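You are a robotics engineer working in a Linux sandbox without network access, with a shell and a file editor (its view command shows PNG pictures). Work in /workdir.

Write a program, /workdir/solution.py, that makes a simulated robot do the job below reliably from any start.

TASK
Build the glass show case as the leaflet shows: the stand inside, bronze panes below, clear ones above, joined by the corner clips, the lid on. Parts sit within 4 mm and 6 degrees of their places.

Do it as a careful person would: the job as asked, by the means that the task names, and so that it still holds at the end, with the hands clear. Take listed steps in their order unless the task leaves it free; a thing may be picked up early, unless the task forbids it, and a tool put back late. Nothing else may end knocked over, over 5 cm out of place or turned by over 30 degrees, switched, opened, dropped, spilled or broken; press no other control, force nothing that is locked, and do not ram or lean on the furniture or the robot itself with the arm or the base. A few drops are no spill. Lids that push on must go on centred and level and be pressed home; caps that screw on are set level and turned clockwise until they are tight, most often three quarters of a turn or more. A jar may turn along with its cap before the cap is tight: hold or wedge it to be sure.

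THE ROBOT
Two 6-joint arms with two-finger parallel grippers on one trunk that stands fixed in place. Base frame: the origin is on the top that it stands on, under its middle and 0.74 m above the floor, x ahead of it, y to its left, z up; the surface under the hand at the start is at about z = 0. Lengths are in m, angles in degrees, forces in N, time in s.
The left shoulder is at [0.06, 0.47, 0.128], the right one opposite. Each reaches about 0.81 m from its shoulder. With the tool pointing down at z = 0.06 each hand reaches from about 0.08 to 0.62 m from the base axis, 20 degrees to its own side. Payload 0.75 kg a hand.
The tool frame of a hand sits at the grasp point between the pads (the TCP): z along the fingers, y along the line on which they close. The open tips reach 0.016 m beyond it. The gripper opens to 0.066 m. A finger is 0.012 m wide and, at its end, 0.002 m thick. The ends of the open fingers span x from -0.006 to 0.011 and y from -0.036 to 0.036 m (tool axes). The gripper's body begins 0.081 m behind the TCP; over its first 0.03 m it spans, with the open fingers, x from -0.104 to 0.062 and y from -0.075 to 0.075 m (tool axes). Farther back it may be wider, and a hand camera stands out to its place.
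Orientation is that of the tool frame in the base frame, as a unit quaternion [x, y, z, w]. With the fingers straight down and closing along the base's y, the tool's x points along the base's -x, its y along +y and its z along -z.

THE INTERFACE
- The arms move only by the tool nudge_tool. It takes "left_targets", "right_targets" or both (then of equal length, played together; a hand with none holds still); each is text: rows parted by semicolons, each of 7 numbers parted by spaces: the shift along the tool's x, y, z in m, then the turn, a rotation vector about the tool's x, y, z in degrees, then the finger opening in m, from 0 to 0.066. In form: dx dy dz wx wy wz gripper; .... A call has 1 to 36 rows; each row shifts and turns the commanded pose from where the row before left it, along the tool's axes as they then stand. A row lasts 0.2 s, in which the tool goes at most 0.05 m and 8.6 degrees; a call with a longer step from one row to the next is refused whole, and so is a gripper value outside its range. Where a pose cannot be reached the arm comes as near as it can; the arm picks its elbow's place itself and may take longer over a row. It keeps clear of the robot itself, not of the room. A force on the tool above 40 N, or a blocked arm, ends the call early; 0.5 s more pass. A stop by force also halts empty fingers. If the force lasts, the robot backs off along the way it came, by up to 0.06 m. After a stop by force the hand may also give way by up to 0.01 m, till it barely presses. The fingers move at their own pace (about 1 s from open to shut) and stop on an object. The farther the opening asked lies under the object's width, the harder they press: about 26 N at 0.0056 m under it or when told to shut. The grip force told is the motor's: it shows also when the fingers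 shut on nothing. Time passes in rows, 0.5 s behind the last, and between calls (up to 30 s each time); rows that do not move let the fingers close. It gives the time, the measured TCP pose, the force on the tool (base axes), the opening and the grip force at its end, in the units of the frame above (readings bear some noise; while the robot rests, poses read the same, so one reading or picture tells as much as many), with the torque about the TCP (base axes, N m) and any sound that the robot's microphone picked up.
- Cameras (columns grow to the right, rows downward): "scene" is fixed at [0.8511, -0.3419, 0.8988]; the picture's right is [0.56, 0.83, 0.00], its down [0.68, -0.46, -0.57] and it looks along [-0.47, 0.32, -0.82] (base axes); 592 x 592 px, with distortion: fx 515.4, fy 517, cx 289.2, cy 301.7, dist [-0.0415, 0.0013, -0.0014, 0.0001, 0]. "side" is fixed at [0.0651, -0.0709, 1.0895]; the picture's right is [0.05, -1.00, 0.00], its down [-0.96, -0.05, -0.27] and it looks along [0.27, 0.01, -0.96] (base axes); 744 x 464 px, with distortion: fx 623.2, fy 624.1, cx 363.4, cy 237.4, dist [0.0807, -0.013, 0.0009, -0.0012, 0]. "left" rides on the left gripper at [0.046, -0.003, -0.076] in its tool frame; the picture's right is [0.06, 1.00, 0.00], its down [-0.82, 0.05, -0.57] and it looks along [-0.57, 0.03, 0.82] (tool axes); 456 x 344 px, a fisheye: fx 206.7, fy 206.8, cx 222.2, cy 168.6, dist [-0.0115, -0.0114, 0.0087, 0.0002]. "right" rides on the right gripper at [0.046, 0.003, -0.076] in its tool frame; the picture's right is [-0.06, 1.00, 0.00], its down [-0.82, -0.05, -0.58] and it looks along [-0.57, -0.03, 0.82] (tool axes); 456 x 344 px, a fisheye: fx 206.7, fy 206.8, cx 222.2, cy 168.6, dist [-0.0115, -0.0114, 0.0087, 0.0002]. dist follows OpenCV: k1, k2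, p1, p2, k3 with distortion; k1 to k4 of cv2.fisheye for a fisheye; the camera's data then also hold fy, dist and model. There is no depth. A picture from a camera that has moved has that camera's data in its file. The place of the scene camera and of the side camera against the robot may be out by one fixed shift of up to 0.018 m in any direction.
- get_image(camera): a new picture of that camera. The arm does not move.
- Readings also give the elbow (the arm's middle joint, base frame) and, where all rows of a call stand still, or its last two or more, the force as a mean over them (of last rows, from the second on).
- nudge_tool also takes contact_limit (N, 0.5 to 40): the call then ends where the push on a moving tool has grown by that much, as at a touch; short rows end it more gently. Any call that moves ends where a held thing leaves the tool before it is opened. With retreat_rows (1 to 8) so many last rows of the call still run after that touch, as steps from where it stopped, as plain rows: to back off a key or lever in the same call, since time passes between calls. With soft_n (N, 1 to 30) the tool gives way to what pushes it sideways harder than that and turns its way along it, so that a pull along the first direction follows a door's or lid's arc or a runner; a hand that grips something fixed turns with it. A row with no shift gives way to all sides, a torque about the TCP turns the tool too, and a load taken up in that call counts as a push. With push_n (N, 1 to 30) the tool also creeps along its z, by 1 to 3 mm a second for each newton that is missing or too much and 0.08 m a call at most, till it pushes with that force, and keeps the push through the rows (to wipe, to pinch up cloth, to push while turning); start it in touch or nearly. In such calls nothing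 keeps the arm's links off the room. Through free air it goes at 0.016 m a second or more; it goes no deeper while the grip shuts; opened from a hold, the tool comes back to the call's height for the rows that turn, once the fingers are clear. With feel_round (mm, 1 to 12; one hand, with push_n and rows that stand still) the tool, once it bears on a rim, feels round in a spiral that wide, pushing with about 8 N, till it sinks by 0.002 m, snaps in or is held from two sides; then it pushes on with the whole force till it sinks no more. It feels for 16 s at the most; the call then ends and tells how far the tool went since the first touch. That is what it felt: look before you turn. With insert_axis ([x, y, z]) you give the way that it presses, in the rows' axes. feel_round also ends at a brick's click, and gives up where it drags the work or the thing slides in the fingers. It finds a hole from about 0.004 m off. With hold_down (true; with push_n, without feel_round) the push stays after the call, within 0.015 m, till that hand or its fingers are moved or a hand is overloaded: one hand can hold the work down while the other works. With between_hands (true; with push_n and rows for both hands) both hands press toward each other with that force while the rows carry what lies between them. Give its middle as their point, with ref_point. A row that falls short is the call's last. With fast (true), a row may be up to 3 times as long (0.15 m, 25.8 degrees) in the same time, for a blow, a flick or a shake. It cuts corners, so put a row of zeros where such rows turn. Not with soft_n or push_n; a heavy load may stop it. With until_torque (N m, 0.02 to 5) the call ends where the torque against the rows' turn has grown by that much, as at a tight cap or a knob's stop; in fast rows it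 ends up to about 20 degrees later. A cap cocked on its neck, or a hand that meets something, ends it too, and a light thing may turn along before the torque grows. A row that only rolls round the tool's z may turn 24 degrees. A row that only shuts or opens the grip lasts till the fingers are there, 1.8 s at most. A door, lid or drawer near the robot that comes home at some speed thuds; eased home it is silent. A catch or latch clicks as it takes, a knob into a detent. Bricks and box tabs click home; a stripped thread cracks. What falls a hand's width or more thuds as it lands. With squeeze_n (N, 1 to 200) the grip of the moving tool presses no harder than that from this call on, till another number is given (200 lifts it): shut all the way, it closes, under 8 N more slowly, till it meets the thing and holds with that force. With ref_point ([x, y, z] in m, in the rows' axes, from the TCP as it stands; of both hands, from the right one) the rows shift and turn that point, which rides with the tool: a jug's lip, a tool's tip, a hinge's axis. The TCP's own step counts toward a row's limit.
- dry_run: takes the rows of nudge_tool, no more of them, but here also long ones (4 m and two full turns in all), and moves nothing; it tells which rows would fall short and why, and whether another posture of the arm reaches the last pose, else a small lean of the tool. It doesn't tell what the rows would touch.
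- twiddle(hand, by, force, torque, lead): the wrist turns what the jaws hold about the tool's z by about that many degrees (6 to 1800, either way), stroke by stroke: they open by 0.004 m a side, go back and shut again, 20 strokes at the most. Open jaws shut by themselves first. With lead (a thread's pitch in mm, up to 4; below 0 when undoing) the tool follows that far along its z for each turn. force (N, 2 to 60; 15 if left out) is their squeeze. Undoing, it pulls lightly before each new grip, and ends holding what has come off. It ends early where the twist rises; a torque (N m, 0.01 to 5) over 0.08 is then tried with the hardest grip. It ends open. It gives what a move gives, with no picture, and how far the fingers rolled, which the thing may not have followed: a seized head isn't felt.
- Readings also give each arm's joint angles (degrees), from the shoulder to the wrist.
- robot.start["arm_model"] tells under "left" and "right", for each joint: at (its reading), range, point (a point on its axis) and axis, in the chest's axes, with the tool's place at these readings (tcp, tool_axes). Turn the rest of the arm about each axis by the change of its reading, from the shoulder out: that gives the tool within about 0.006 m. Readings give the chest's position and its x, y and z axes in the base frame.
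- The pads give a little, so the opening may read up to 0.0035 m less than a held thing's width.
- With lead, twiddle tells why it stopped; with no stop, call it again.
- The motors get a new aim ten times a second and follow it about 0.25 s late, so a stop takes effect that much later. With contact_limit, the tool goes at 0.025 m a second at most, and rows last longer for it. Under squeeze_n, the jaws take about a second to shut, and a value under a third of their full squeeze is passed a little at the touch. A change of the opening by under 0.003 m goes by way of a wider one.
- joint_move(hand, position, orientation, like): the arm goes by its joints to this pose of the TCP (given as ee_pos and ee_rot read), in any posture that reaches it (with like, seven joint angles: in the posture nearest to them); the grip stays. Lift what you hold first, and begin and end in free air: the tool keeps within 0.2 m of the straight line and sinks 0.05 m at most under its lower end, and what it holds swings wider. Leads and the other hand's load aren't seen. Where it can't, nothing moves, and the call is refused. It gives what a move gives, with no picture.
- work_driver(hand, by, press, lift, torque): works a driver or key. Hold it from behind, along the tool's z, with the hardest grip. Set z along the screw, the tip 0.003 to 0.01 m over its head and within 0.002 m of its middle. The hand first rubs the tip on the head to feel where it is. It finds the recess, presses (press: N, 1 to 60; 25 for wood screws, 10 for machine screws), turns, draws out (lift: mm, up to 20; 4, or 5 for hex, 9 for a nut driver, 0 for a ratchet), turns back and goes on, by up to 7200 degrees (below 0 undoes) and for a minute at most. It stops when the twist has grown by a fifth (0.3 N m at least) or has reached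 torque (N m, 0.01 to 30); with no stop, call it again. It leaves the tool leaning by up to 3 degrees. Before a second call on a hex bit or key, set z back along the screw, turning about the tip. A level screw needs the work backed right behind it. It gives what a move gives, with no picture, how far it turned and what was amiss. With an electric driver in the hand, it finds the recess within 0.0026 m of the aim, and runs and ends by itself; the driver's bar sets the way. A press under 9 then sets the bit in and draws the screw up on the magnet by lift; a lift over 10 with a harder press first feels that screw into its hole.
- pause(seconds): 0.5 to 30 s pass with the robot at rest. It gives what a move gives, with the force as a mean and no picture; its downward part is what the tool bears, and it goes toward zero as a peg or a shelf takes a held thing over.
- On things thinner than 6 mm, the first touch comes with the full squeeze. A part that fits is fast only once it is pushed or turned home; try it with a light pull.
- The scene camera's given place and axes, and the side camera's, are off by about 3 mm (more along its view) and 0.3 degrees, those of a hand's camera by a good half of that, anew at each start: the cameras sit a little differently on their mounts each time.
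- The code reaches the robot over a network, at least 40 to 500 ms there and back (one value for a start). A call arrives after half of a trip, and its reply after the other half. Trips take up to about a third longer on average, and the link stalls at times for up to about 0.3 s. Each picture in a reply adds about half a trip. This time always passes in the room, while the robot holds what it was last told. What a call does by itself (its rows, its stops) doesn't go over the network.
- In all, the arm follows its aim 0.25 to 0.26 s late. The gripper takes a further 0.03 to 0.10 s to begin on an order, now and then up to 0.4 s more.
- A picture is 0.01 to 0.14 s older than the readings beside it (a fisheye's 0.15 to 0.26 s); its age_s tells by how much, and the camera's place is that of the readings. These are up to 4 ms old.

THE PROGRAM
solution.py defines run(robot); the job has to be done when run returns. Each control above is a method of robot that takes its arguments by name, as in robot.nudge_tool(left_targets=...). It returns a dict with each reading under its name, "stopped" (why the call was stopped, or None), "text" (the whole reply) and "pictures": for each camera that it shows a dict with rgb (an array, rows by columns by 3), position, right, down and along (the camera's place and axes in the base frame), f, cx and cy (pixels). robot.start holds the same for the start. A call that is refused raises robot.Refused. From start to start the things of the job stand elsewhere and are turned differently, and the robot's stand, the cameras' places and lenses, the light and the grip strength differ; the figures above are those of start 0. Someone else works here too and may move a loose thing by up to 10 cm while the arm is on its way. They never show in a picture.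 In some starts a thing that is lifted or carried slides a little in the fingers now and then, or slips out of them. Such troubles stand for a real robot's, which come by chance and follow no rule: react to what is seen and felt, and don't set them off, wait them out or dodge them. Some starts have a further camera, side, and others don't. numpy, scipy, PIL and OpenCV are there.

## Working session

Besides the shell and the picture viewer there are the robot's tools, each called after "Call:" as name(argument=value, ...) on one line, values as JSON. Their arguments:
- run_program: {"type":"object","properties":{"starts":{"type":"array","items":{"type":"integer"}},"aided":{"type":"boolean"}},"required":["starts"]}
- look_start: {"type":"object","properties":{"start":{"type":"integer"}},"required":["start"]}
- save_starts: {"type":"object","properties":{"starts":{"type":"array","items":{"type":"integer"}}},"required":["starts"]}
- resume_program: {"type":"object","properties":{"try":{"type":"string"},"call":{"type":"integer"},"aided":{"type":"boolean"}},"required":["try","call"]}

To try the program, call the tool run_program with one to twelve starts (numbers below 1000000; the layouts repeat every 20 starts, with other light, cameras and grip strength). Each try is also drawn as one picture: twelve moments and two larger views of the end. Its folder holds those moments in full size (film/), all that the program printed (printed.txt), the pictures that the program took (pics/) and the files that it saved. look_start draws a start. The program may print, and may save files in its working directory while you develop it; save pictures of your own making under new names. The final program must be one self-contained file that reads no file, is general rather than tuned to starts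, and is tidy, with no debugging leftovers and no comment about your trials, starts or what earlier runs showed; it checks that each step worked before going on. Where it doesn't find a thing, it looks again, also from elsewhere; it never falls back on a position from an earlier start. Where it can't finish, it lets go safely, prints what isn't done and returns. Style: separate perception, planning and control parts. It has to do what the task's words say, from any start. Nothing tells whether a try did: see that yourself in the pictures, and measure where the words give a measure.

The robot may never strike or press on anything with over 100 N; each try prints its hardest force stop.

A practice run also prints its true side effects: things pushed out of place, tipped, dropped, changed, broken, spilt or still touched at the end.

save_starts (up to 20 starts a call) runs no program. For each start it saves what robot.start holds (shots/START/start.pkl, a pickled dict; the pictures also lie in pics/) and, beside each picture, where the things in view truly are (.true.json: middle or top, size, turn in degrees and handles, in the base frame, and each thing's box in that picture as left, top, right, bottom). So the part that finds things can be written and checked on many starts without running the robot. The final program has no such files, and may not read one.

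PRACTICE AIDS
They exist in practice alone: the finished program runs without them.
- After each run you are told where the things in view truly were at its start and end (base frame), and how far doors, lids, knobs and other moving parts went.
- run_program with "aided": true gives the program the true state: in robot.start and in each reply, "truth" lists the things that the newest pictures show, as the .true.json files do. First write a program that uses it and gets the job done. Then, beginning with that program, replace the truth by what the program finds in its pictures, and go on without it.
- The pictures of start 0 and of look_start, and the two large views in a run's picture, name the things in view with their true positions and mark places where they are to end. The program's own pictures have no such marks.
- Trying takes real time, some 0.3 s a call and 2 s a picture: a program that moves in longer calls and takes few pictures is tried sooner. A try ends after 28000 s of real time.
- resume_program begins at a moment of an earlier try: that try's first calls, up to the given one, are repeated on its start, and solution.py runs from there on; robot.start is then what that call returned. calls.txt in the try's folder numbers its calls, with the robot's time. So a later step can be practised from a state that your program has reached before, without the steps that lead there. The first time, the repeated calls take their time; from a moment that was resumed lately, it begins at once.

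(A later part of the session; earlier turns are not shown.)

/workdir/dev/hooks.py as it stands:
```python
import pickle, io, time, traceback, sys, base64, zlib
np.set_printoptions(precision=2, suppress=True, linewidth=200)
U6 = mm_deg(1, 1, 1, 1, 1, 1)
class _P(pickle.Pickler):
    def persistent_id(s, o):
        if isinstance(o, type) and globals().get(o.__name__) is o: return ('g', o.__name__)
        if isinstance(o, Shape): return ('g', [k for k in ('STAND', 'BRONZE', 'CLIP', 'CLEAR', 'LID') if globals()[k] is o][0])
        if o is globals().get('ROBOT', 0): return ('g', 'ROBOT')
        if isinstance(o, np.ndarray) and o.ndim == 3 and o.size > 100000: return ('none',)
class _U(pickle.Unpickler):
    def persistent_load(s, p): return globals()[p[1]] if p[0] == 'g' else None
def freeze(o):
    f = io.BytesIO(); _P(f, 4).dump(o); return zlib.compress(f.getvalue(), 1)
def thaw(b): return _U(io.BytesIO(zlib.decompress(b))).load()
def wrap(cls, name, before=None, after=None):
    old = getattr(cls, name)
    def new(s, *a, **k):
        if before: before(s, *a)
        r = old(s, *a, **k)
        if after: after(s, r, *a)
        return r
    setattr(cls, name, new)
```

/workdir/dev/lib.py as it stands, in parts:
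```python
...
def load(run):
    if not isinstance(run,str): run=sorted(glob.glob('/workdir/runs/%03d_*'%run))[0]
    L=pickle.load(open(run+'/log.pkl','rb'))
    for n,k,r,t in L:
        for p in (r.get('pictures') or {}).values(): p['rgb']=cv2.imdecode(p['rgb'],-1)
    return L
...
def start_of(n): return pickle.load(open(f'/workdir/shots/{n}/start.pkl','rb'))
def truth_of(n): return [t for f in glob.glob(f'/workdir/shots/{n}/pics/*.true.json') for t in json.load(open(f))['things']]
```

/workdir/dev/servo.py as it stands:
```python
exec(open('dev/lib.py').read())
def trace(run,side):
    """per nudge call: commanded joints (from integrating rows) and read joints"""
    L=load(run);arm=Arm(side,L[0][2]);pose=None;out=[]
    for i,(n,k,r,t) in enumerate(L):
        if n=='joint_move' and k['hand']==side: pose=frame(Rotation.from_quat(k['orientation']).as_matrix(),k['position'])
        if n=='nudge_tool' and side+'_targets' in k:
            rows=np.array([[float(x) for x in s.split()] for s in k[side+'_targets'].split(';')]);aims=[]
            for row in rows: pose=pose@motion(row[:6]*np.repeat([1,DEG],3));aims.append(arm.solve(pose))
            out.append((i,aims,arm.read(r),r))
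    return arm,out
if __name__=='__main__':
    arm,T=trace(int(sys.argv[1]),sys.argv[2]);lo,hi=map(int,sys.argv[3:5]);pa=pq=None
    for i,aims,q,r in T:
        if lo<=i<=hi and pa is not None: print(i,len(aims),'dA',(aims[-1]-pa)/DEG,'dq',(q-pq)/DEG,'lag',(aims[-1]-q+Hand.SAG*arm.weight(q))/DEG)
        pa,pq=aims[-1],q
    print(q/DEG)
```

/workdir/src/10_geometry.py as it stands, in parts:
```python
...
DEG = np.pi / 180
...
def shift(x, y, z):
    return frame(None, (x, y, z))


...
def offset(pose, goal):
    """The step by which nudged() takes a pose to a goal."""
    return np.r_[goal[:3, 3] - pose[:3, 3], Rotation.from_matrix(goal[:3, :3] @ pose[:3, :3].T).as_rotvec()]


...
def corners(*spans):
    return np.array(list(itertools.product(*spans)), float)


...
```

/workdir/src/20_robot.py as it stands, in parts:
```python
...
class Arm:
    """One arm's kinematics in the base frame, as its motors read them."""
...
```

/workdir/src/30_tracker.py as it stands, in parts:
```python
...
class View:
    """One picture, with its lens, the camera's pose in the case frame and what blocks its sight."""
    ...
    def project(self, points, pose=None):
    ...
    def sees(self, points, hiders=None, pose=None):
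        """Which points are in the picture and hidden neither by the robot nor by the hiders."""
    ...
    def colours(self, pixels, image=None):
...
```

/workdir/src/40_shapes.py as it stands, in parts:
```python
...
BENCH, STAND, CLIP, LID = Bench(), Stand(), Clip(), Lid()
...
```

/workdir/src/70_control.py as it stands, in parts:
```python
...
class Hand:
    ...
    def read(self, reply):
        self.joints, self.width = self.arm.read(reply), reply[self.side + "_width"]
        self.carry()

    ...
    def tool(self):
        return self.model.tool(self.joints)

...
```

View /workdir/start0/pics/000_scene.png

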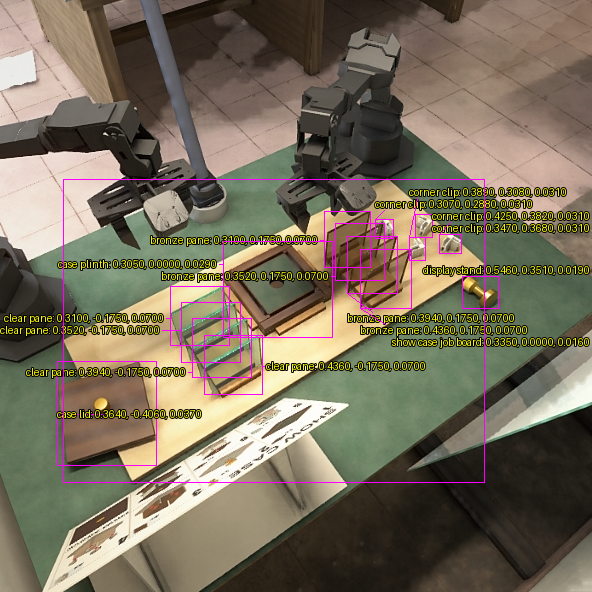

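```bash
cd /workdir; cat runs/009_start3/trace.txt | grep -v '^[0-9]* dry' | head -120 | cut -c1-170
```

```text
41 FETCH stand left from 163.0 362.0 15.0 rest 0 to 0.0 0.0 29.0 final cost 0.1 lean 15 t 53
44    meas stand sup 0.52 n 126 d 1.2 -1.2 -0.0 -0.4 0.1 -0.0
45    settled 0.7 1.1 0.2
46    settled -0.4 0.3 0.6
48 insert
53    meas stand sup 0.37 n 209 d -2.3 1.6 1.7 1.1 1.7 0.0
53   survey keys -3.2 1.3 19.7 | -3.2 1.3 20.3 | -3.2 1.3 20.4 | -3.2 1.3 19.8 rot 1.1 1.8 0.0 seat 0.0 0.0 0.0 0.0 0.0 0.0 w 42.3
57    settled 1.7 0.5 0.1
59    meas stand sup 0.42 n 211 d -0.1 -0.0 0.2 0.0 0.3 -0.0
59   survey keys -0.7 -1.8 18.3 | -0.7 -1.8 18.4 | -0.7 -1.8 18.6 | -0.7 -1.8 18.5 rot -0.3 0.6 -0.0 seat 0.0 0.0 0.0 0.0 0.0 0.0 w 42.3
62    settled -0.3 -0.1 0.6
65    meas stand sup 0.42 n 203 d -0.8 0.5 1.0 0.1 -0.1 0.0
65   survey keys -0.2 -0.3 12.6 | -0.2 -0.3 12.5 | -0.2 -0.4 12.5 | -0.2 -0.3 12.5 rot -0.0 -0.2 0.1 seat 0.0 0.0 0.0 0.0 0.0 0.0 w 42.3
68    meas stand sup 0.41 n 212 d 1.6 -2.3 -0.6 -2.1 -1.0 -0.2
68   survey keys 1.2 -2.7 18.3 | 1.2 -2.7 17.6 | 1.2 -2.7 17.8 | 1.1 -2.7 18.5 rot -2.1 -1.2 -0.2 seat 0.0 0.0 0.0 0.0 0.0 0.0 w 42.3
72    settled -0.5 0.2 -0.4
75    meas stand sup 0.39 n 204 d -1.0 1.6 1.0 1.1 0.6 0.1
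75   survey keys -0.5 0.2 12.4 | -0.5 0.2 12.6 | -0.5 0.1 12.5 | -0.4 0.2 12.3 rot 0.8 0.4 0.2 seat 0.0 0.0 0.0 0.0 0.0 0.0 w 42.3
78    meas stand sup 0.40 n 209 d -1.0 1.5 0.0 1.4 1.1 0.1
78   survey keys -1.9 1.1 18.9 | -1.9 1.0 19.8 | -1.8 0.9 19.7 | -1.8 1.0 18.9 rot 2.1 1.7 0.3 seat 0.0 0.0 0.0 0.0 0.0 0.0 w 42.3
82    settled 0.3 -0.3 -0.6
85    meas stand sup 0.47 n 215 d 0.5 0.1 0.6 0.0 -0.8 0.1
85   survey keys 1.2 -1.1 14.2 | 1.2 -1.1 13.9 | 1.2 -1.2 13.7 | 1.2 -1.1 14.0 rot -0.1 -1.3 0.1 seat 0.0 0.0 0.0 0.0 0.0 0.0 w 42.3
88    meas stand sup 0.44 n 213 d 0.8 -0.5 -0.5 -0.3 -0.2 -0.0
88   survey keys 2.1 -1.8 18.9 | 2.1 -1.9 18.4 | 2.2 -1.9 18.3 | 2.2 -1.8 18.7 rot -0.6 -1.3 0.0 seat 0.0 0.0 0.0 0.0 0.0 0.0 w 42.3
92    settled 0.8 -1.5 -0.3
95    meas stand sup 0.42 n 171 d 0.2 -0.6 0.1 -0.6 -0.3 -0.1
95   survey keys -0.6 -1.1 9.8 | -0.6 -1.1 9.6 | -0.6 -1.0 9.7 | -0.7 -1.1 9.9 rot -0.6 -0.3 -0.3 seat 0.0 0.0 0.0 0.0 0.0 0.0 w 42.3
98    meas stand sup 0.42 n 161 d -0.0 0.1 -0.2 -0.1 0.1 -0.0
98   survey keys -0.4 -0.3 0.6 | -0.5 -0.4 0.4 | -0.4 -0.4 0.6 | -0.4 -0.4 0.7 rot -0.7 0.0 0.1 seat 0.0 0.0 0.0 0.0 0.0 0.0 w 42.3
98 let_go
101    meas stand sup 0.43 n 70 d 0.1 -0.3 -0.7 1.0 -0.4 0.0
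101 FETCH bronze pane left from 89.0 175.0 15.0 rest - to 0.0 60.0 29.0 final cost 0.1 lean 0 t 206
104    meas bronze pane sup 0.62 n 61 d -0.0 -0.1 -0.0 -0.1 -0.0 0.1
105    settled -0.2 -0.2 -2.0
106    settled -0.2 -0.7 -1.9
108 insert
113    meas bronze pane sup 0.42 n 133 d 0.8 -1.3 -1.8 -0.6 -1.3 0.1
113   survey keys -1.6 -1.0 28.5 | -1.7 -1.3 23.3 rot -0.5 2.7 -0.2 seat 0.0 0.0 0.0 0.0 0.0 0.0 w 4.3
116    settled 3.0 -0.2 0.3
119    meas bronze pane sup 0.41 n 112 d -0.0 -0.0 1.2 0.1 0.4 -0.1
119   survey keys 0.1 3.5 13.7 | 0.1 2.9 12.8 rot 0.9 0.5 -0.3 seat 0.0 0.0 0.0 0.0 0.0 0.0 w 4.3
122    meas bronze pane sup 0.40 n 128 d -0.8 -0.7 -2.6 -0.2 0.3 -0.0
122   survey keys -0.5 4.5 16.7 | -0.5 3.6 15.5 rot 0.9 0.6 -0.5 seat 0.0 0.0 0.0 0.0 0.0 0.0 w 4.3
126    settled -0.8 1.1 -0.8
128    meas bronze pane sup 0.39 n 133 d 0.7 -0.2 0.0 0.1 -0.1 0.0
128   survey keys 2.4 0.8 19.7 | 2.1 0.3 27.2 rot 0.1 -4.0 -0.3 seat 0.0 0.0 0.0 0.0 0.0 0.0 w 4.3
131    settled -1.0 1.1 1.1
134    meas bronze pane sup 0.42 n 103 d 0.6 0.4 -1.9 0.1 -0.1 0.1
134   survey keys -1.9 0.4 6.6 | -1.9 0.6 6.8 rot 0.5 -0.1 0.1 seat 0.0 0.0 0.0 0.0 0.0 0.0 w 4.3
137    meas bronze pane sup 0.43 n 100 d 0.8 -0.1 -2.0 -0.1 0.4 -0.2
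137   survey keys -3.2 2.3 4.5 | -3.3 2.5 2.8 rot 0.9 0.9 0.1 seat 0.0 0.0 0.0 0.0 0.0 0.0 w 4.3
140    meas bronze pane sup 0.38 n 125 d 0.3 -5.2 -2.1 -2.4 0.4 0.1
140   survey keys -3.3 -4.0 20.1 | -3.3 -3.5 17.6 rot -1.8 1.3 0.2 seat 0.0 0.0 0.0 0.0 0.0 0.0 w 4.3
144    settled -2.9 1.5 -1.5
146    meas bronze pane sup 0.35 n 126 d 0.5 0.4 -0.5 0.2 -0.0 -0.0
146   survey keys -5.1 2.0 27.7 | -5.4 1.8 19.5 rot 0.5 4.3 -0.1 seat 0.0 0.0 0.0 0.0 0.0 0.0 w 4.3
150    settled 1.3 -1.0 0.5
153    meas bronze pane sup 0.37 n 101 d -0.3 0.1 0.1 0.1 -0.3 0.1
153   survey keys 0.0 1.6 8.1 | 0.0 1.3 8.1 rot 0.5 -0.0 -0.2 seat 0.0 0.0 0.0 0.0 0.0 0.0 w 4.3
156    meas bronze pane sup 0.33 n 105 d -2.2 0.2 1.5 0.4 0.9 -0.7
156   survey keys -1.8 2.8 3.0 | -1.8 1.7 1.1 rot 0.9 1.0 -0.5 seat 0.0 0.0 0.0 0.0 0.0 0.0 w 4.3
159    meas bronze pane sup 0.38 n 123 d 1.8 -2.2 -1.8 -1.4 -0.1 0.9
159   survey keys -1.1 -1.6 19.0 | -1.1 -1.0 17.1 rot -0.9 1.0 0.3 seat 0.0 0.0 0.0 0.0 0.0 0.0 w 4.3
163    settled -2.1 -1.4 0.3
165    meas bronze pane sup 0.39 n 121 d -0.6 -1.0 0.4 -0.5 0.3 -0.1
165   survey keys -0.3 -2.4 19.4 | -0.5 -2.7 25.7 rot -0.7 -3.3 -0.2 seat 0.0 0.0 0.0 0.0 0.0 0.0 w 4.3
166    settled 0.2 -0.2 -0.3
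168    meas bronze pane sup 0.36 n 123 d 0.1 -1.8 0.1 -0.8 0.9 -0.4
168   survey keys 2.3 -2.0 20.0 | 2.2 -2.8 25.6 rot -1.2 -2.9 -0.5 seat 0.0 0.0 0.0 0.0 0.0 0.0 w 4.3
170    settled 0.0 0.1 0.9
173    meas bronze pane sup 0.32 n 107 d 2.2 -0.4 2.1 0.1 -1.4 -0.8
173   survey keys 0.7 0.2 4.4 | 0.6 -1.6 6.9 rot 0.0 -1.3 -0.9 seat 0.0 0.0 0.0 0.0 0.0 0.0 w 4.3
176    meas bronze pane sup 0.30 n 106 d -0.6 0.0 0.2 0.3 0.1 -0.5
176   survey keys -1.2 0.9 2.1 | -1.2 0.3 1.8 rot 0.7 0.2 -0.3 seat 0.0 0.0 0.0 0.0 0.0 0.0 w 4.3
179    meas bronze pane sup 0.33 n 129 d 0.6 0.5 -0.2 0.1 0.2 0.4
179   survey keys -1.6 -0.0 17.6 | -1.6 0.1 16.6 rot 0.6 0.5 0.1 seat 0.0 0.0 0.0 0.0 0.0 0.0 w 4.3
181    settled -0.5 -0.2 0.3
184    meas bronze pane sup 0.33 n 109 d -0.8 0.0 2.8 0.2 0.2 -0.2
184   survey keys 0.6 1.5 13.0 | 0.6 0.7 12.6 rot 0.6 0.2 -0.4 seat 0.0 0.0 0.0 0.0 0.0 0.0 w 4.3
187    meas bronze pane sup 0.32 n 129 d -0.9 0.7 -2.8 0.4 0.8 -0.1
187   survey keys 0.4 2.7 18.1 | 0.3 1.6 16.6 rot 1.0 0.8 -0.6 seat 0.0 0.0 0.0 0.0 0.0 0.0 w 4.3
187 TROUBLE the bronze pane would not go in
```

```bash
cd /workdir; cat > dev/t.py <<'E'
exec(open('dev/lib.py').read())
L=load(9);arm=Arm('left',L[0][2])
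print([ (n,list((r.get('pictures') or {}).keys())) for n,k,r,t in L[50:56]])
print(L[52][2]['text'][:900])
for i in range(44,135):
    n,k,r,t=L[i]
    if n=='get_image' and 'left_ee_pos' in r and L[i-1][0]=='nudge_tool' and 'left_targets' in L[i-1][1]:
        a,b=arm.read(L[i-1][2]),arm.read(r);print(i,(b-a)/DEG,offset(arm.tool(a),arm.tool(b))/U6, r['clock']-L[i-1][2]['clock'])
E
python3 dev/t.py; python3 dev/servo.py 9 left 44 100
```

```text
[('nudge_tool', []), ('nudge_tool', []), ('get_image', ['left']), ('get_image', ['right']), ('nudge_tool', []), ('nudge_tool', [])]
taken
45 1 dA [ 0.51  0.63  1.12 -0.6  -1.09  0.56] dq [ 0.11  0.47  0.48 -0.59 -1.41  0.51] lag [ 0.33  0.9   0.51 -0.28 -0.08  0.48]
46 4 dA [ 0.08  2.01  2.42 -0.25 -4.36  0.43] dq [ 0.17  2.22  2.24 -0.24 -4.33  0.78] lag [ 0.24  0.71  0.67 -0.29 -0.11  0.14]
47 2 dA [0. 0. 0. 0. 0. 0.] dq [ 0.21  0.04  0.15 -0.48 -0.05  0.39] lag [ 0.02  0.67  0.51  0.19 -0.06 -0.26]
48 5 dA [ 0.2  -4.4  -4.19  0.24  6.3  -0.39] dq [ 0.03 -2.38 -3.37  0.29  6.31 -0.5 ] lag [ 0.19 -1.36 -0.29  0.13 -0.07 -0.15]
49 24 dA [-46.55  30.19 -47.2    1.59  17.62  -2.76] dq [-46.16  28.56 -47.23   1.61  17.87  -2.91] lag [-0.2   0.79 -0.21  0.11 -0.32 -0.  ]
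50 5 dA [-0.06  0.44  3.51 -0.16 -3.    0.57] dq [-0.11  0.37  2.59  0.1  -3.1   0.28] lag [-0.15  0.86  0.7  -0.16 -0.22  0.29]
54 2 dA [ 0.34 -3.06  3.06 -0.58 -3.77  0.43] dq [ 0.03 -0.32  2.75 -0.62 -3.42  0.72] lag [ 0.16 -1.89  1.   -0.11 -0.57 -0.01]
55 3 dA [ 0.07 -0.4  -1.2   0.41  0.75 -0.64] dq [ 0.14 -0.6  -0.32  0.2   0.45 -0.68] lag [ 0.1  -1.69  0.13  0.09 -0.27  0.03]
56 3 dA [-0.38  1.53  1.02  0.08 -0.6   0.72] dq [-0.14 -0.02  0.38  0.21 -0.52  0.62] lag [-0.15 -0.14  0.76 -0.04 -0.35  0.14]
57 3 dA [ 0.07 -0.25  0.02 -0.56  0.13 -0.65] dq [ 0.01 -0.04  0.09 -0.59 -0.02 -0.14] lag [-0.09 -0.35  0.69 -0.01 -0.21 -0.37]
60 3 dA [ 0.06 -1.16  0.    0.77  0.11 -0.05] dq [-0.01  0.    0.02  0.69  0.03 -0.09] lag [-0.01 -1.51  0.67  0.07 -0.13 -0.33]
61 3 dA [-0.06 -0.19 -0.05 -0.52 -0.06 -0.06] dq [-0.02 -0.06  0.11 -0.37 -0.07 -0.21] lag [-0.05 -1.64  0.52 -0.08 -0.11 -0.18]
62 3 dA [ 0.07 -0.07 -0.12  0.53 -0.19  0.56] dq [ 0.01 -0.05  0.07  0.26 -0.15  0.17] lag [ 0.01 -1.65  0.33  0.18 -0.15  0.21]
63 6 dA [-0.02  2.09  2.29 -0.48 -2.58  0.06] dq [-0.05 -0.08  1.52 -0.1  -1.9   0.02] lag [ 0.04  0.51  1.09 -0.2  -0.83  0.26]
66 3 dA [-0.05 -2.43 -2.37  0.13  2.24 -0.32] dq [ 0.01 -0.22 -0.91  0.01  1.19  0.01] lag [-0.02 -1.69 -0.36 -0.08  0.22 -0.08]
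69 2 dA [-0.64  3.33 -2.85  2.08  3.39 -1.31] dq [-0.45  0.62 -2.67  1.78  3.13 -0.99] lag [-0.21  1.02 -0.54  0.22  0.47 -0.39]
70 3 dA [-0.11  0.41  1.24  0.01 -0.65 -0.14] dq [-0.11  0.78 -0.03  0.19  0.09 -0.09] lag [-0.21  0.65  0.72  0.04 -0.27 -0.45]
71 3 dA [-0.01 -1.43 -0.73 -0.51  0.47 -0.09] dq [-0.14 -0.02 -0.03 -0.26  0.07 -0.51] lag [-0.08 -0.75  0.02 -0.21  0.12 -0.02]
72 3 dA [ 0.38 -0.62 -0.33  0.5   0.09  0.77] dq [ 0.09  0.01 -0.29  0.3   0.21  0.52] lag [ 0.21 -1.38 -0.01 -0.    0.01  0.23]
73 6 dA [-0.01  2.36  2.45 -0.48 -2.36 -0.34] dq [ 0.02  0.11  1.44 -0.36 -1.87 -0.12] lag [ 0.18  0.87  1.   -0.12 -0.48  0.01]
76 3 dA [-0.02 -2.47 -2.2  -0.13  1.9  -0.11] dq [ 0.    0.02 -1.44 -0.11  1.67  0.02] lag [ 0.16 -1.62  0.24 -0.13 -0.25 -0.13]
79 2 dA [ 0.68 -1.56  4.19 -1.88 -4.27  1.8 ] dq [ 0.73 -1.39  3.57 -1.85 -4.06  1.47] lag [ 0.1  -1.81  0.87 -0.15 -0.46  0.2 ]
80 3 dA [-0.09 -0.27 -1.11  0.29  0.59  0.03] dq [ 0.01 -0.33 -0.09  0.13  0.14  0.22] lag [ 0.   -1.75 -0.15  0.02 -0.    0.01]
81 3 dA [-0.16 -0.02 -0.01 -0.14 -0.29 -0.58] dq [-0.02 -0.15 -0.04 -0.08 -0.13 -0.19] lag [-0.14 -1.62 -0.11 -0.03 -0.16 -0.39]
82 3 dA [-0.12  1.41  0.88  0.3  -0.03 -0.03] dq [-0.15 -0.04  0.22  0.28 -0.03 -0.24] lag [-0.12 -0.17  0.55 -0.02 -0.16 -0.17]
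83 7 dA [ 0.28  1.04  1.75 -0.48 -2.33  0.62] dq [-0.03  0.07  1.18 -0.1  -1.81  0.12] lag [ 0.19  0.8   1.12 -0.41 -0.68  0.32]
86 3 dA [-0.13 -2.62 -2.09  0.25  1.79 -0.4 ] dq [ 0.11 -0.07 -0.9  -0.32  1.1   0.21] lag [-0.05 -1.75 -0.06  0.17  0.   -0.29]
89 1 dA [ 0.22  2.85 -1.79  0.01  2.44  0.13] dq [-0.01  0.2  -1.5   0.11  2.08 -0.11] lag [ 0.19  0.9  -0.35  0.07  0.35 -0.04]
90 3 dA [ 0.06  0.31  1.15  0.05 -0.55  0.21] dq [0.15 0.59 0.22 0.04 0.11 0.32] lag [ 0.1   0.62  0.59  0.08 -0.31 -0.15]
91 3 dA [-0.15 -2.03 -1.07 -0.42 -0.05 -0.48] dq [-0.    0.01 -0.49 -0.22 -0.29 -0.44] lag [-0.04 -1.42  0.01 -0.11 -0.08 -0.19]
92 3 dA [-0.16 -0.01  0.47  0.48  0.89  0.59] dq [-0.19 -0.06  0.01  0.41  0.94  0.31] lag [-0.02 -1.38  0.47 -0.04 -0.13  0.09]
93 6 dA [ 0.28  2.41  1.98 -0.54 -2.67  0.03] dq [ 0.08  0.26  1.51 -0.32 -2.13  0.2 ] lag [ 0.19  0.77  0.94 -0.26 -0.66 -0.08]
96 6 dA [-0.45  0.79  0.32  0.95 -0.6  -0.75] dq [-0.02  0.56  0.76  0.19 -1.11 -0.5 ] lag [-0.24  1.01  0.49  0.49 -0.15 -0.34]
99 1 dA [0. 0. 0. 0. 0. 0.] dq [ 0.    0.06  0.05  0.14 -0.05  0.02] lag [-0.24  0.95  0.44  0.35 -0.1  -0.36]
100 6 dA [ 0.11 -3.53 -4.84 -0.18  5.71 -0.18] dq [-0.07 -0.98 -4.44  0.17  5.75 -0.33] lag [-0.05 -1.6   0.05  0.01 -0.14 -0.21]
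[-64.37  26.47  65.31  -4.47  85.38 -69.22]
```

```bash
cd /workdir; python3 dev/meas.py 9 | cut -c1-150; python3 dev/meas.py 9 128 65 >/dev/null
```

```text
44 stand 0.52/126 err [ 1.2 -1.  -0. ] tilt 0.4/0
53 stand 0.37/209 err [-0.1 -0.1  0. ] tilt 2.1/1
59 stand 0.42/211 err [-0.4 -0.9 -0.5] tilt 0.6/2
65 stand 0.42/203 err [-0.5  0.   0.5] tilt 0.3/3
68 stand 0.41/212 err [-0.7 -1.3 -0.9] tilt 2.4/2
75 stand 0.39/204 err [-0.4 -0.   0.5] tilt 0.9/2
78 stand 0.40/209 err [-0.7  0.4  0.3] tilt 2.8/2
85 stand 0.47/215 err [-0.4  0.9  1. ] tilt 1.3/4
88 stand 0.44/213 err [-0.1 -0.  -0.4] tilt 1.5/4
95 stand 0.42/171 err [-0.1 -0.9 -0.2] tilt 0.7/2
98 stand 0.42/161 err [-0.3 -0.7  0.6] tilt 0.7/2
101 stand 0.43/70 err [-1.1 -0.3  1.9] tilt 0.6/0
104 bronze pane 0.62/61 err [-0.  -0.  -0.5] tilt 0.1/0
113 bronze pane 0.42/133 err [ 1.1  0.7 -2.6] tilt 2.7/4
119 bronze pane 0.41/112 err [ 0.5 -0.3 -2.2] tilt 1.0/2
122 bronze pane 0.40/128 err [-0.1  0.8 -5.4] tilt 1.1/2
128 bronze pane 0.39/133 err [-0.5  0.5 -6.2] tilt 4.0/3
134 bronze pane 0.42/103 err [ 0.1  1.  -7.8] tilt 0.5/1
137 bronze pane 0.43/100 err [-0.6 -0.5 -9.8] tilt 1.2/0
140 bronze pane 0.38/125 err [ -0.9   3.  -12.7] tilt 2.2/1
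146 bronze pane 0.35/126 err [  0.1   2.6 -14.1] tilt 4.4/4
153 bronze pane 0.37/101 err [ -1.    2.  -13.4] tilt 0.5/3
156 bronze pane 0.33/105 err [ -0.2   1.6 -12.4] tilt 1.3/3
159 bronze pane 0.38/123 err [ -0.8   3.4 -14.4] tilt 1.4/2
165 bronze pane 0.39/121 err [ -1.4   3.9 -15. ] tilt 3.4/6
168 bronze pane 0.36/123 err [ -1.4   4.3 -14.8] tilt 3.2/7
173 bronze pane 0.32/107 err [ -1.4   4.7 -13.8] tilt 1.3/6
176 bronze pane 0.30/106 err [ -1.    5.  -13.6] tilt 0.7/5
179 bronze pane 0.33/129 err [ -1.9   4.5 -13.4] tilt 0.8/5
184 bronze pane 0.33/109 err [ -1.8   5.5 -10.7] tilt 0.6/5
187 bronze pane 0.32/129 err [ -1.1   4.8 -14.1] tilt 1.3/5
```

View /workdir/v/a.png

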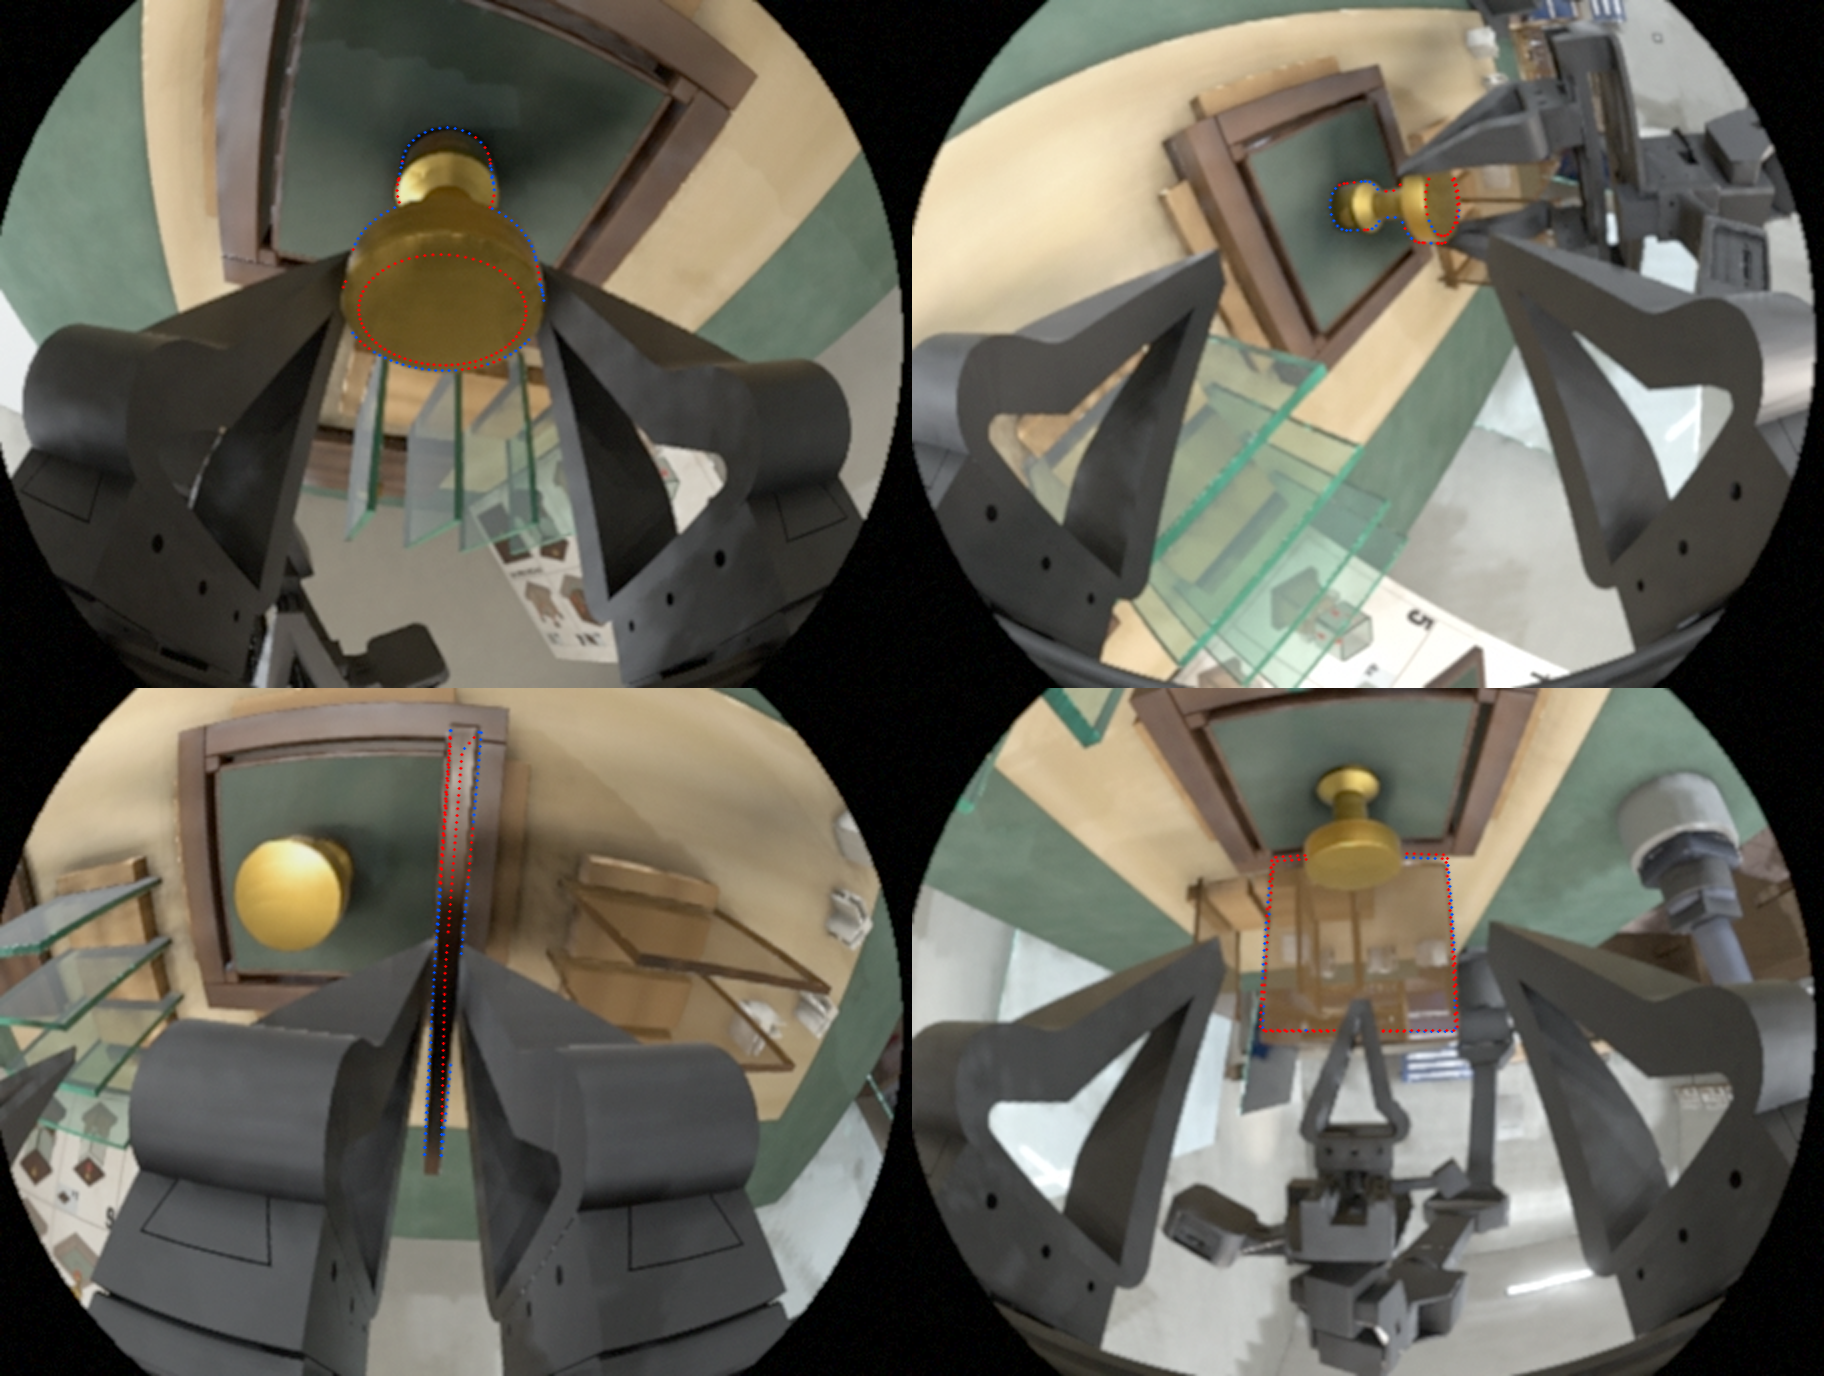

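```bash
cd /workdir; cat > dev/t.py <<'E'
exec(open('dev/lib.py').read())
def hue(c):
    l=np.log(c+10);return np.stack([l[...,0]-l[...,2],l[...,1]-(l[...,0]+l[...,2])/2],-1)
L=load(9)
def pr(i,cam,pts):
    v=View(L[i][2]['pictures'][cam])
    for n,(x,y) in pts.items():
        c=v.rgb[y//2-1:y//2+2,x//2-1:x//2+2].mean((0,1));print(i,cam,n,c.round(),hue(c))
pr(64,'left',dict(board=(700,300),board2=(190,100),table=(60,200),felt=(350,100),plinth=(700,90),disc=(440,300),cone=(440,170),foot=(440,140),finger=(250,350),clearrim=(457,450)))
pr(65,'right',dict(board=(150,150),table=(150,50),felt=(420,280),plinth=(290,160),disc=(500,205),clearrim=(350,420),clear=(270,430),finger=(200,330)))
pr(127,'left',dict(board=(650,80),rim=(437,420),rimtop=(462,100),rackrim=(720,280),pane=(720,240),clip=(850,230),stand=(290,200),plinth=(195,150)))
pr(128,'right',dict(board=(200,50),pane=(500,250),pane2=(520,320),pane3=(380,300),out=(570,400),stand=(440,160)))
# board tint across starts
for n in range(20):
    s=start_of(n);T=truth_of(n);pl=[t for t in T if t['name']=='case plinth'][0]['centre'];o=[]
    for cam in ('scene','left','right'):
        v=View(s['pictures'][cam]);v.pose=shift(-pl[0],-pl[1],0)@v.read_pose
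        P=np.c_[corners(np.arange(-.12,.19,.02),np.arange(-.4,.41,.02)),np.full(16*41,.015)];P=P[v.sees(P,BENCH.hiders)];c=v.colours(v.project(P));h=hue(c);g=(h[:,0]>.15)&(c.mean(1)>80)
        o.append('%s %s'%(np.median(c[g],0).round(),np.median(h[g],0)))
    print(n,*o)
E
python3 dev/t.py
```

```text
64 left board [180. 154. 115.] [0.42 0.07]
64 left board2 [172. 146. 105.] [0.46 0.07]
64 left table [ 92. 114.  96.] [-0.03  0.17]
64 left felt [32. 38. 33.] [-0.02  0.14]
64 left plinth [44. 30. 20.] [ 0.57 -0.01]
64 left disc [64. 47. 13.] [1.18 0.33]
64 left cone [108.  82.  29.] [1.09 0.3 ]
64 left foot [30. 20.  7.] [0.84 0.13]
64 left finger [29. 26. 21.] [0.24 0.04]
64 left clearrim [34. 50. 37.] [-0.07  0.28]
65 right board [242. 221. 175.] [0.31 0.07]
65 right table [100. 123. 106.] [-0.05  0.16]
65 right felt [75. 86. 75.] [0.   0.13]
65 right plinth [130. 101.  83.] [ 0.41 -0.02]
65 right disc [171. 132.  51.] [1.09 0.3 ]
65 right clearrim [117. 144. 114.] [0.02 0.21]
65 right clear [82. 92. 85.] [-0.03  0.09]
65 right finger [48. 47. 43.] [0.08 0.02]
127 left board [142. 123.  88.] [0.44 0.09]
127 left rim [14. 12.  9.] [0.2  0.02]
127 left rimtop [133. 119. 106.] [ 0.21 -0.  ]
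127 left rackrim [46. 33. 19.] [0.68 0.06]
127 left pane [98. 77. 51.] [0.57 0.07]
127 left clip [92. 87. 76.] [0.17 0.04]
127 left stand [222. 181.  80.] [0.95 0.28]
127 left plinth [88. 66. 51.] [ 0.47 -0.02]
128 right board [195. 167. 121.] [0.45 0.08]
128 right pane [112.  90.  62.] [0.52 0.06]
128 right pane2 [92. 79. 77.] [ 0.16 -0.06]
128 right pane3 [82. 65. 45.] [0.51 0.05]
128 right out [50. 50. 51.] [-0.02  0.  ]
128 right stand [126.  97.  35.] [1.1  0.32]
0 [216. 185. 133.] [0.45 0.09] [202. 173. 122.] [0.49 0.08] [222. 192. 138.] [0.43 0.08]
1 [145. 121.  89.] [0.49 0.08] [211. 180. 133.] [0.43 0.08] [189. 164. 119.] [0.42 0.07]
2 [161. 140. 104.] [0.42 0.07] [175. 151. 109.] [0.47 0.07] [180. 161. 122.] [0.4  0.07]
3 [174. 150. 110.] [0.42 0.07] [135. 117.  84.] [0.45 0.08] [167. 148. 112.] [0.4  0.07]
4 [172. 144. 104.] [0.47 0.06] [201. 171. 127.] [0.43 0.07] [190. 160. 117.] [0.48 0.06]
5 [157. 139. 103.] [0.39 0.08] [191. 168. 125.] [0.42 0.07] [227. 197. 145.] [0.41 0.08]
6 [134. 110.  78.] [0.5  0.05] [185. 152. 108.] [0.5  0.06] [197. 168. 129.] [0.45 0.06]
7 [182. 166. 127.] [0.32 0.08] [162. 144. 109.] [0.39 0.05] [215. 188. 141.] [0.39 0.06]
8 [208. 176. 121.] [0.48 0.09] [192. 152. 104.] [0.58 0.06] [196. 166. 118.] [0.46 0.08]
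9 [131. 113.  84.] [0.44 0.06] [172. 145. 105.] [0.47 0.06] [221. 189. 145.] [0.39 0.06]
10 [156. 127.  91.] [0.51 0.06] [170. 145. 107.] [0.44 0.06] [162. 140. 106.] [0.42 0.06]
11 [169. 150. 106.] [0.46 0.07] [157. 134.  96.] [0.47 0.07] [190. 164. 119.] [0.42 0.08]
12 [172. 150. 111.] [0.42 0.07] [204. 175. 130.] [0.42 0.06] [195. 171. 131.] [0.38 0.07]
13 [198. 166. 123.] [0.43 0.08] [242. 226. 167.] [0.32 0.1 ] [183. 153. 111.] [0.46 0.07]
14 [148. 130.  96.] [0.42 0.07] [148. 126.  91.] [0.46 0.06] [186. 159. 115.] [0.47 0.06]
15 [143. 123.  89.] [0.43 0.08] [155. 135.  98.] [0.41 0.08] [159. 136.  96.] [0.44 0.08]
16 [177. 157. 117.] [0.38 0.08] [196. 173. 130.] [0.37 0.07] [205. 183. 137.] [0.39 0.08]
17 [138. 116.  85.] [0.46 0.06] [167. 138.  98.] [0.5  0.07] [193. 161. 116.] [0.47 0.07]
18 [161. 135.  96.] [0.48 0.07] [190. 165. 119.] [0.44 0.07] [213. 186. 140.] [0.41 0.08]
19 [159. 130.  93.] [0.48 0.06] [150. 121.  86.] [0.53 0.06] [156. 131.  94.] [0.49 0.07]
```

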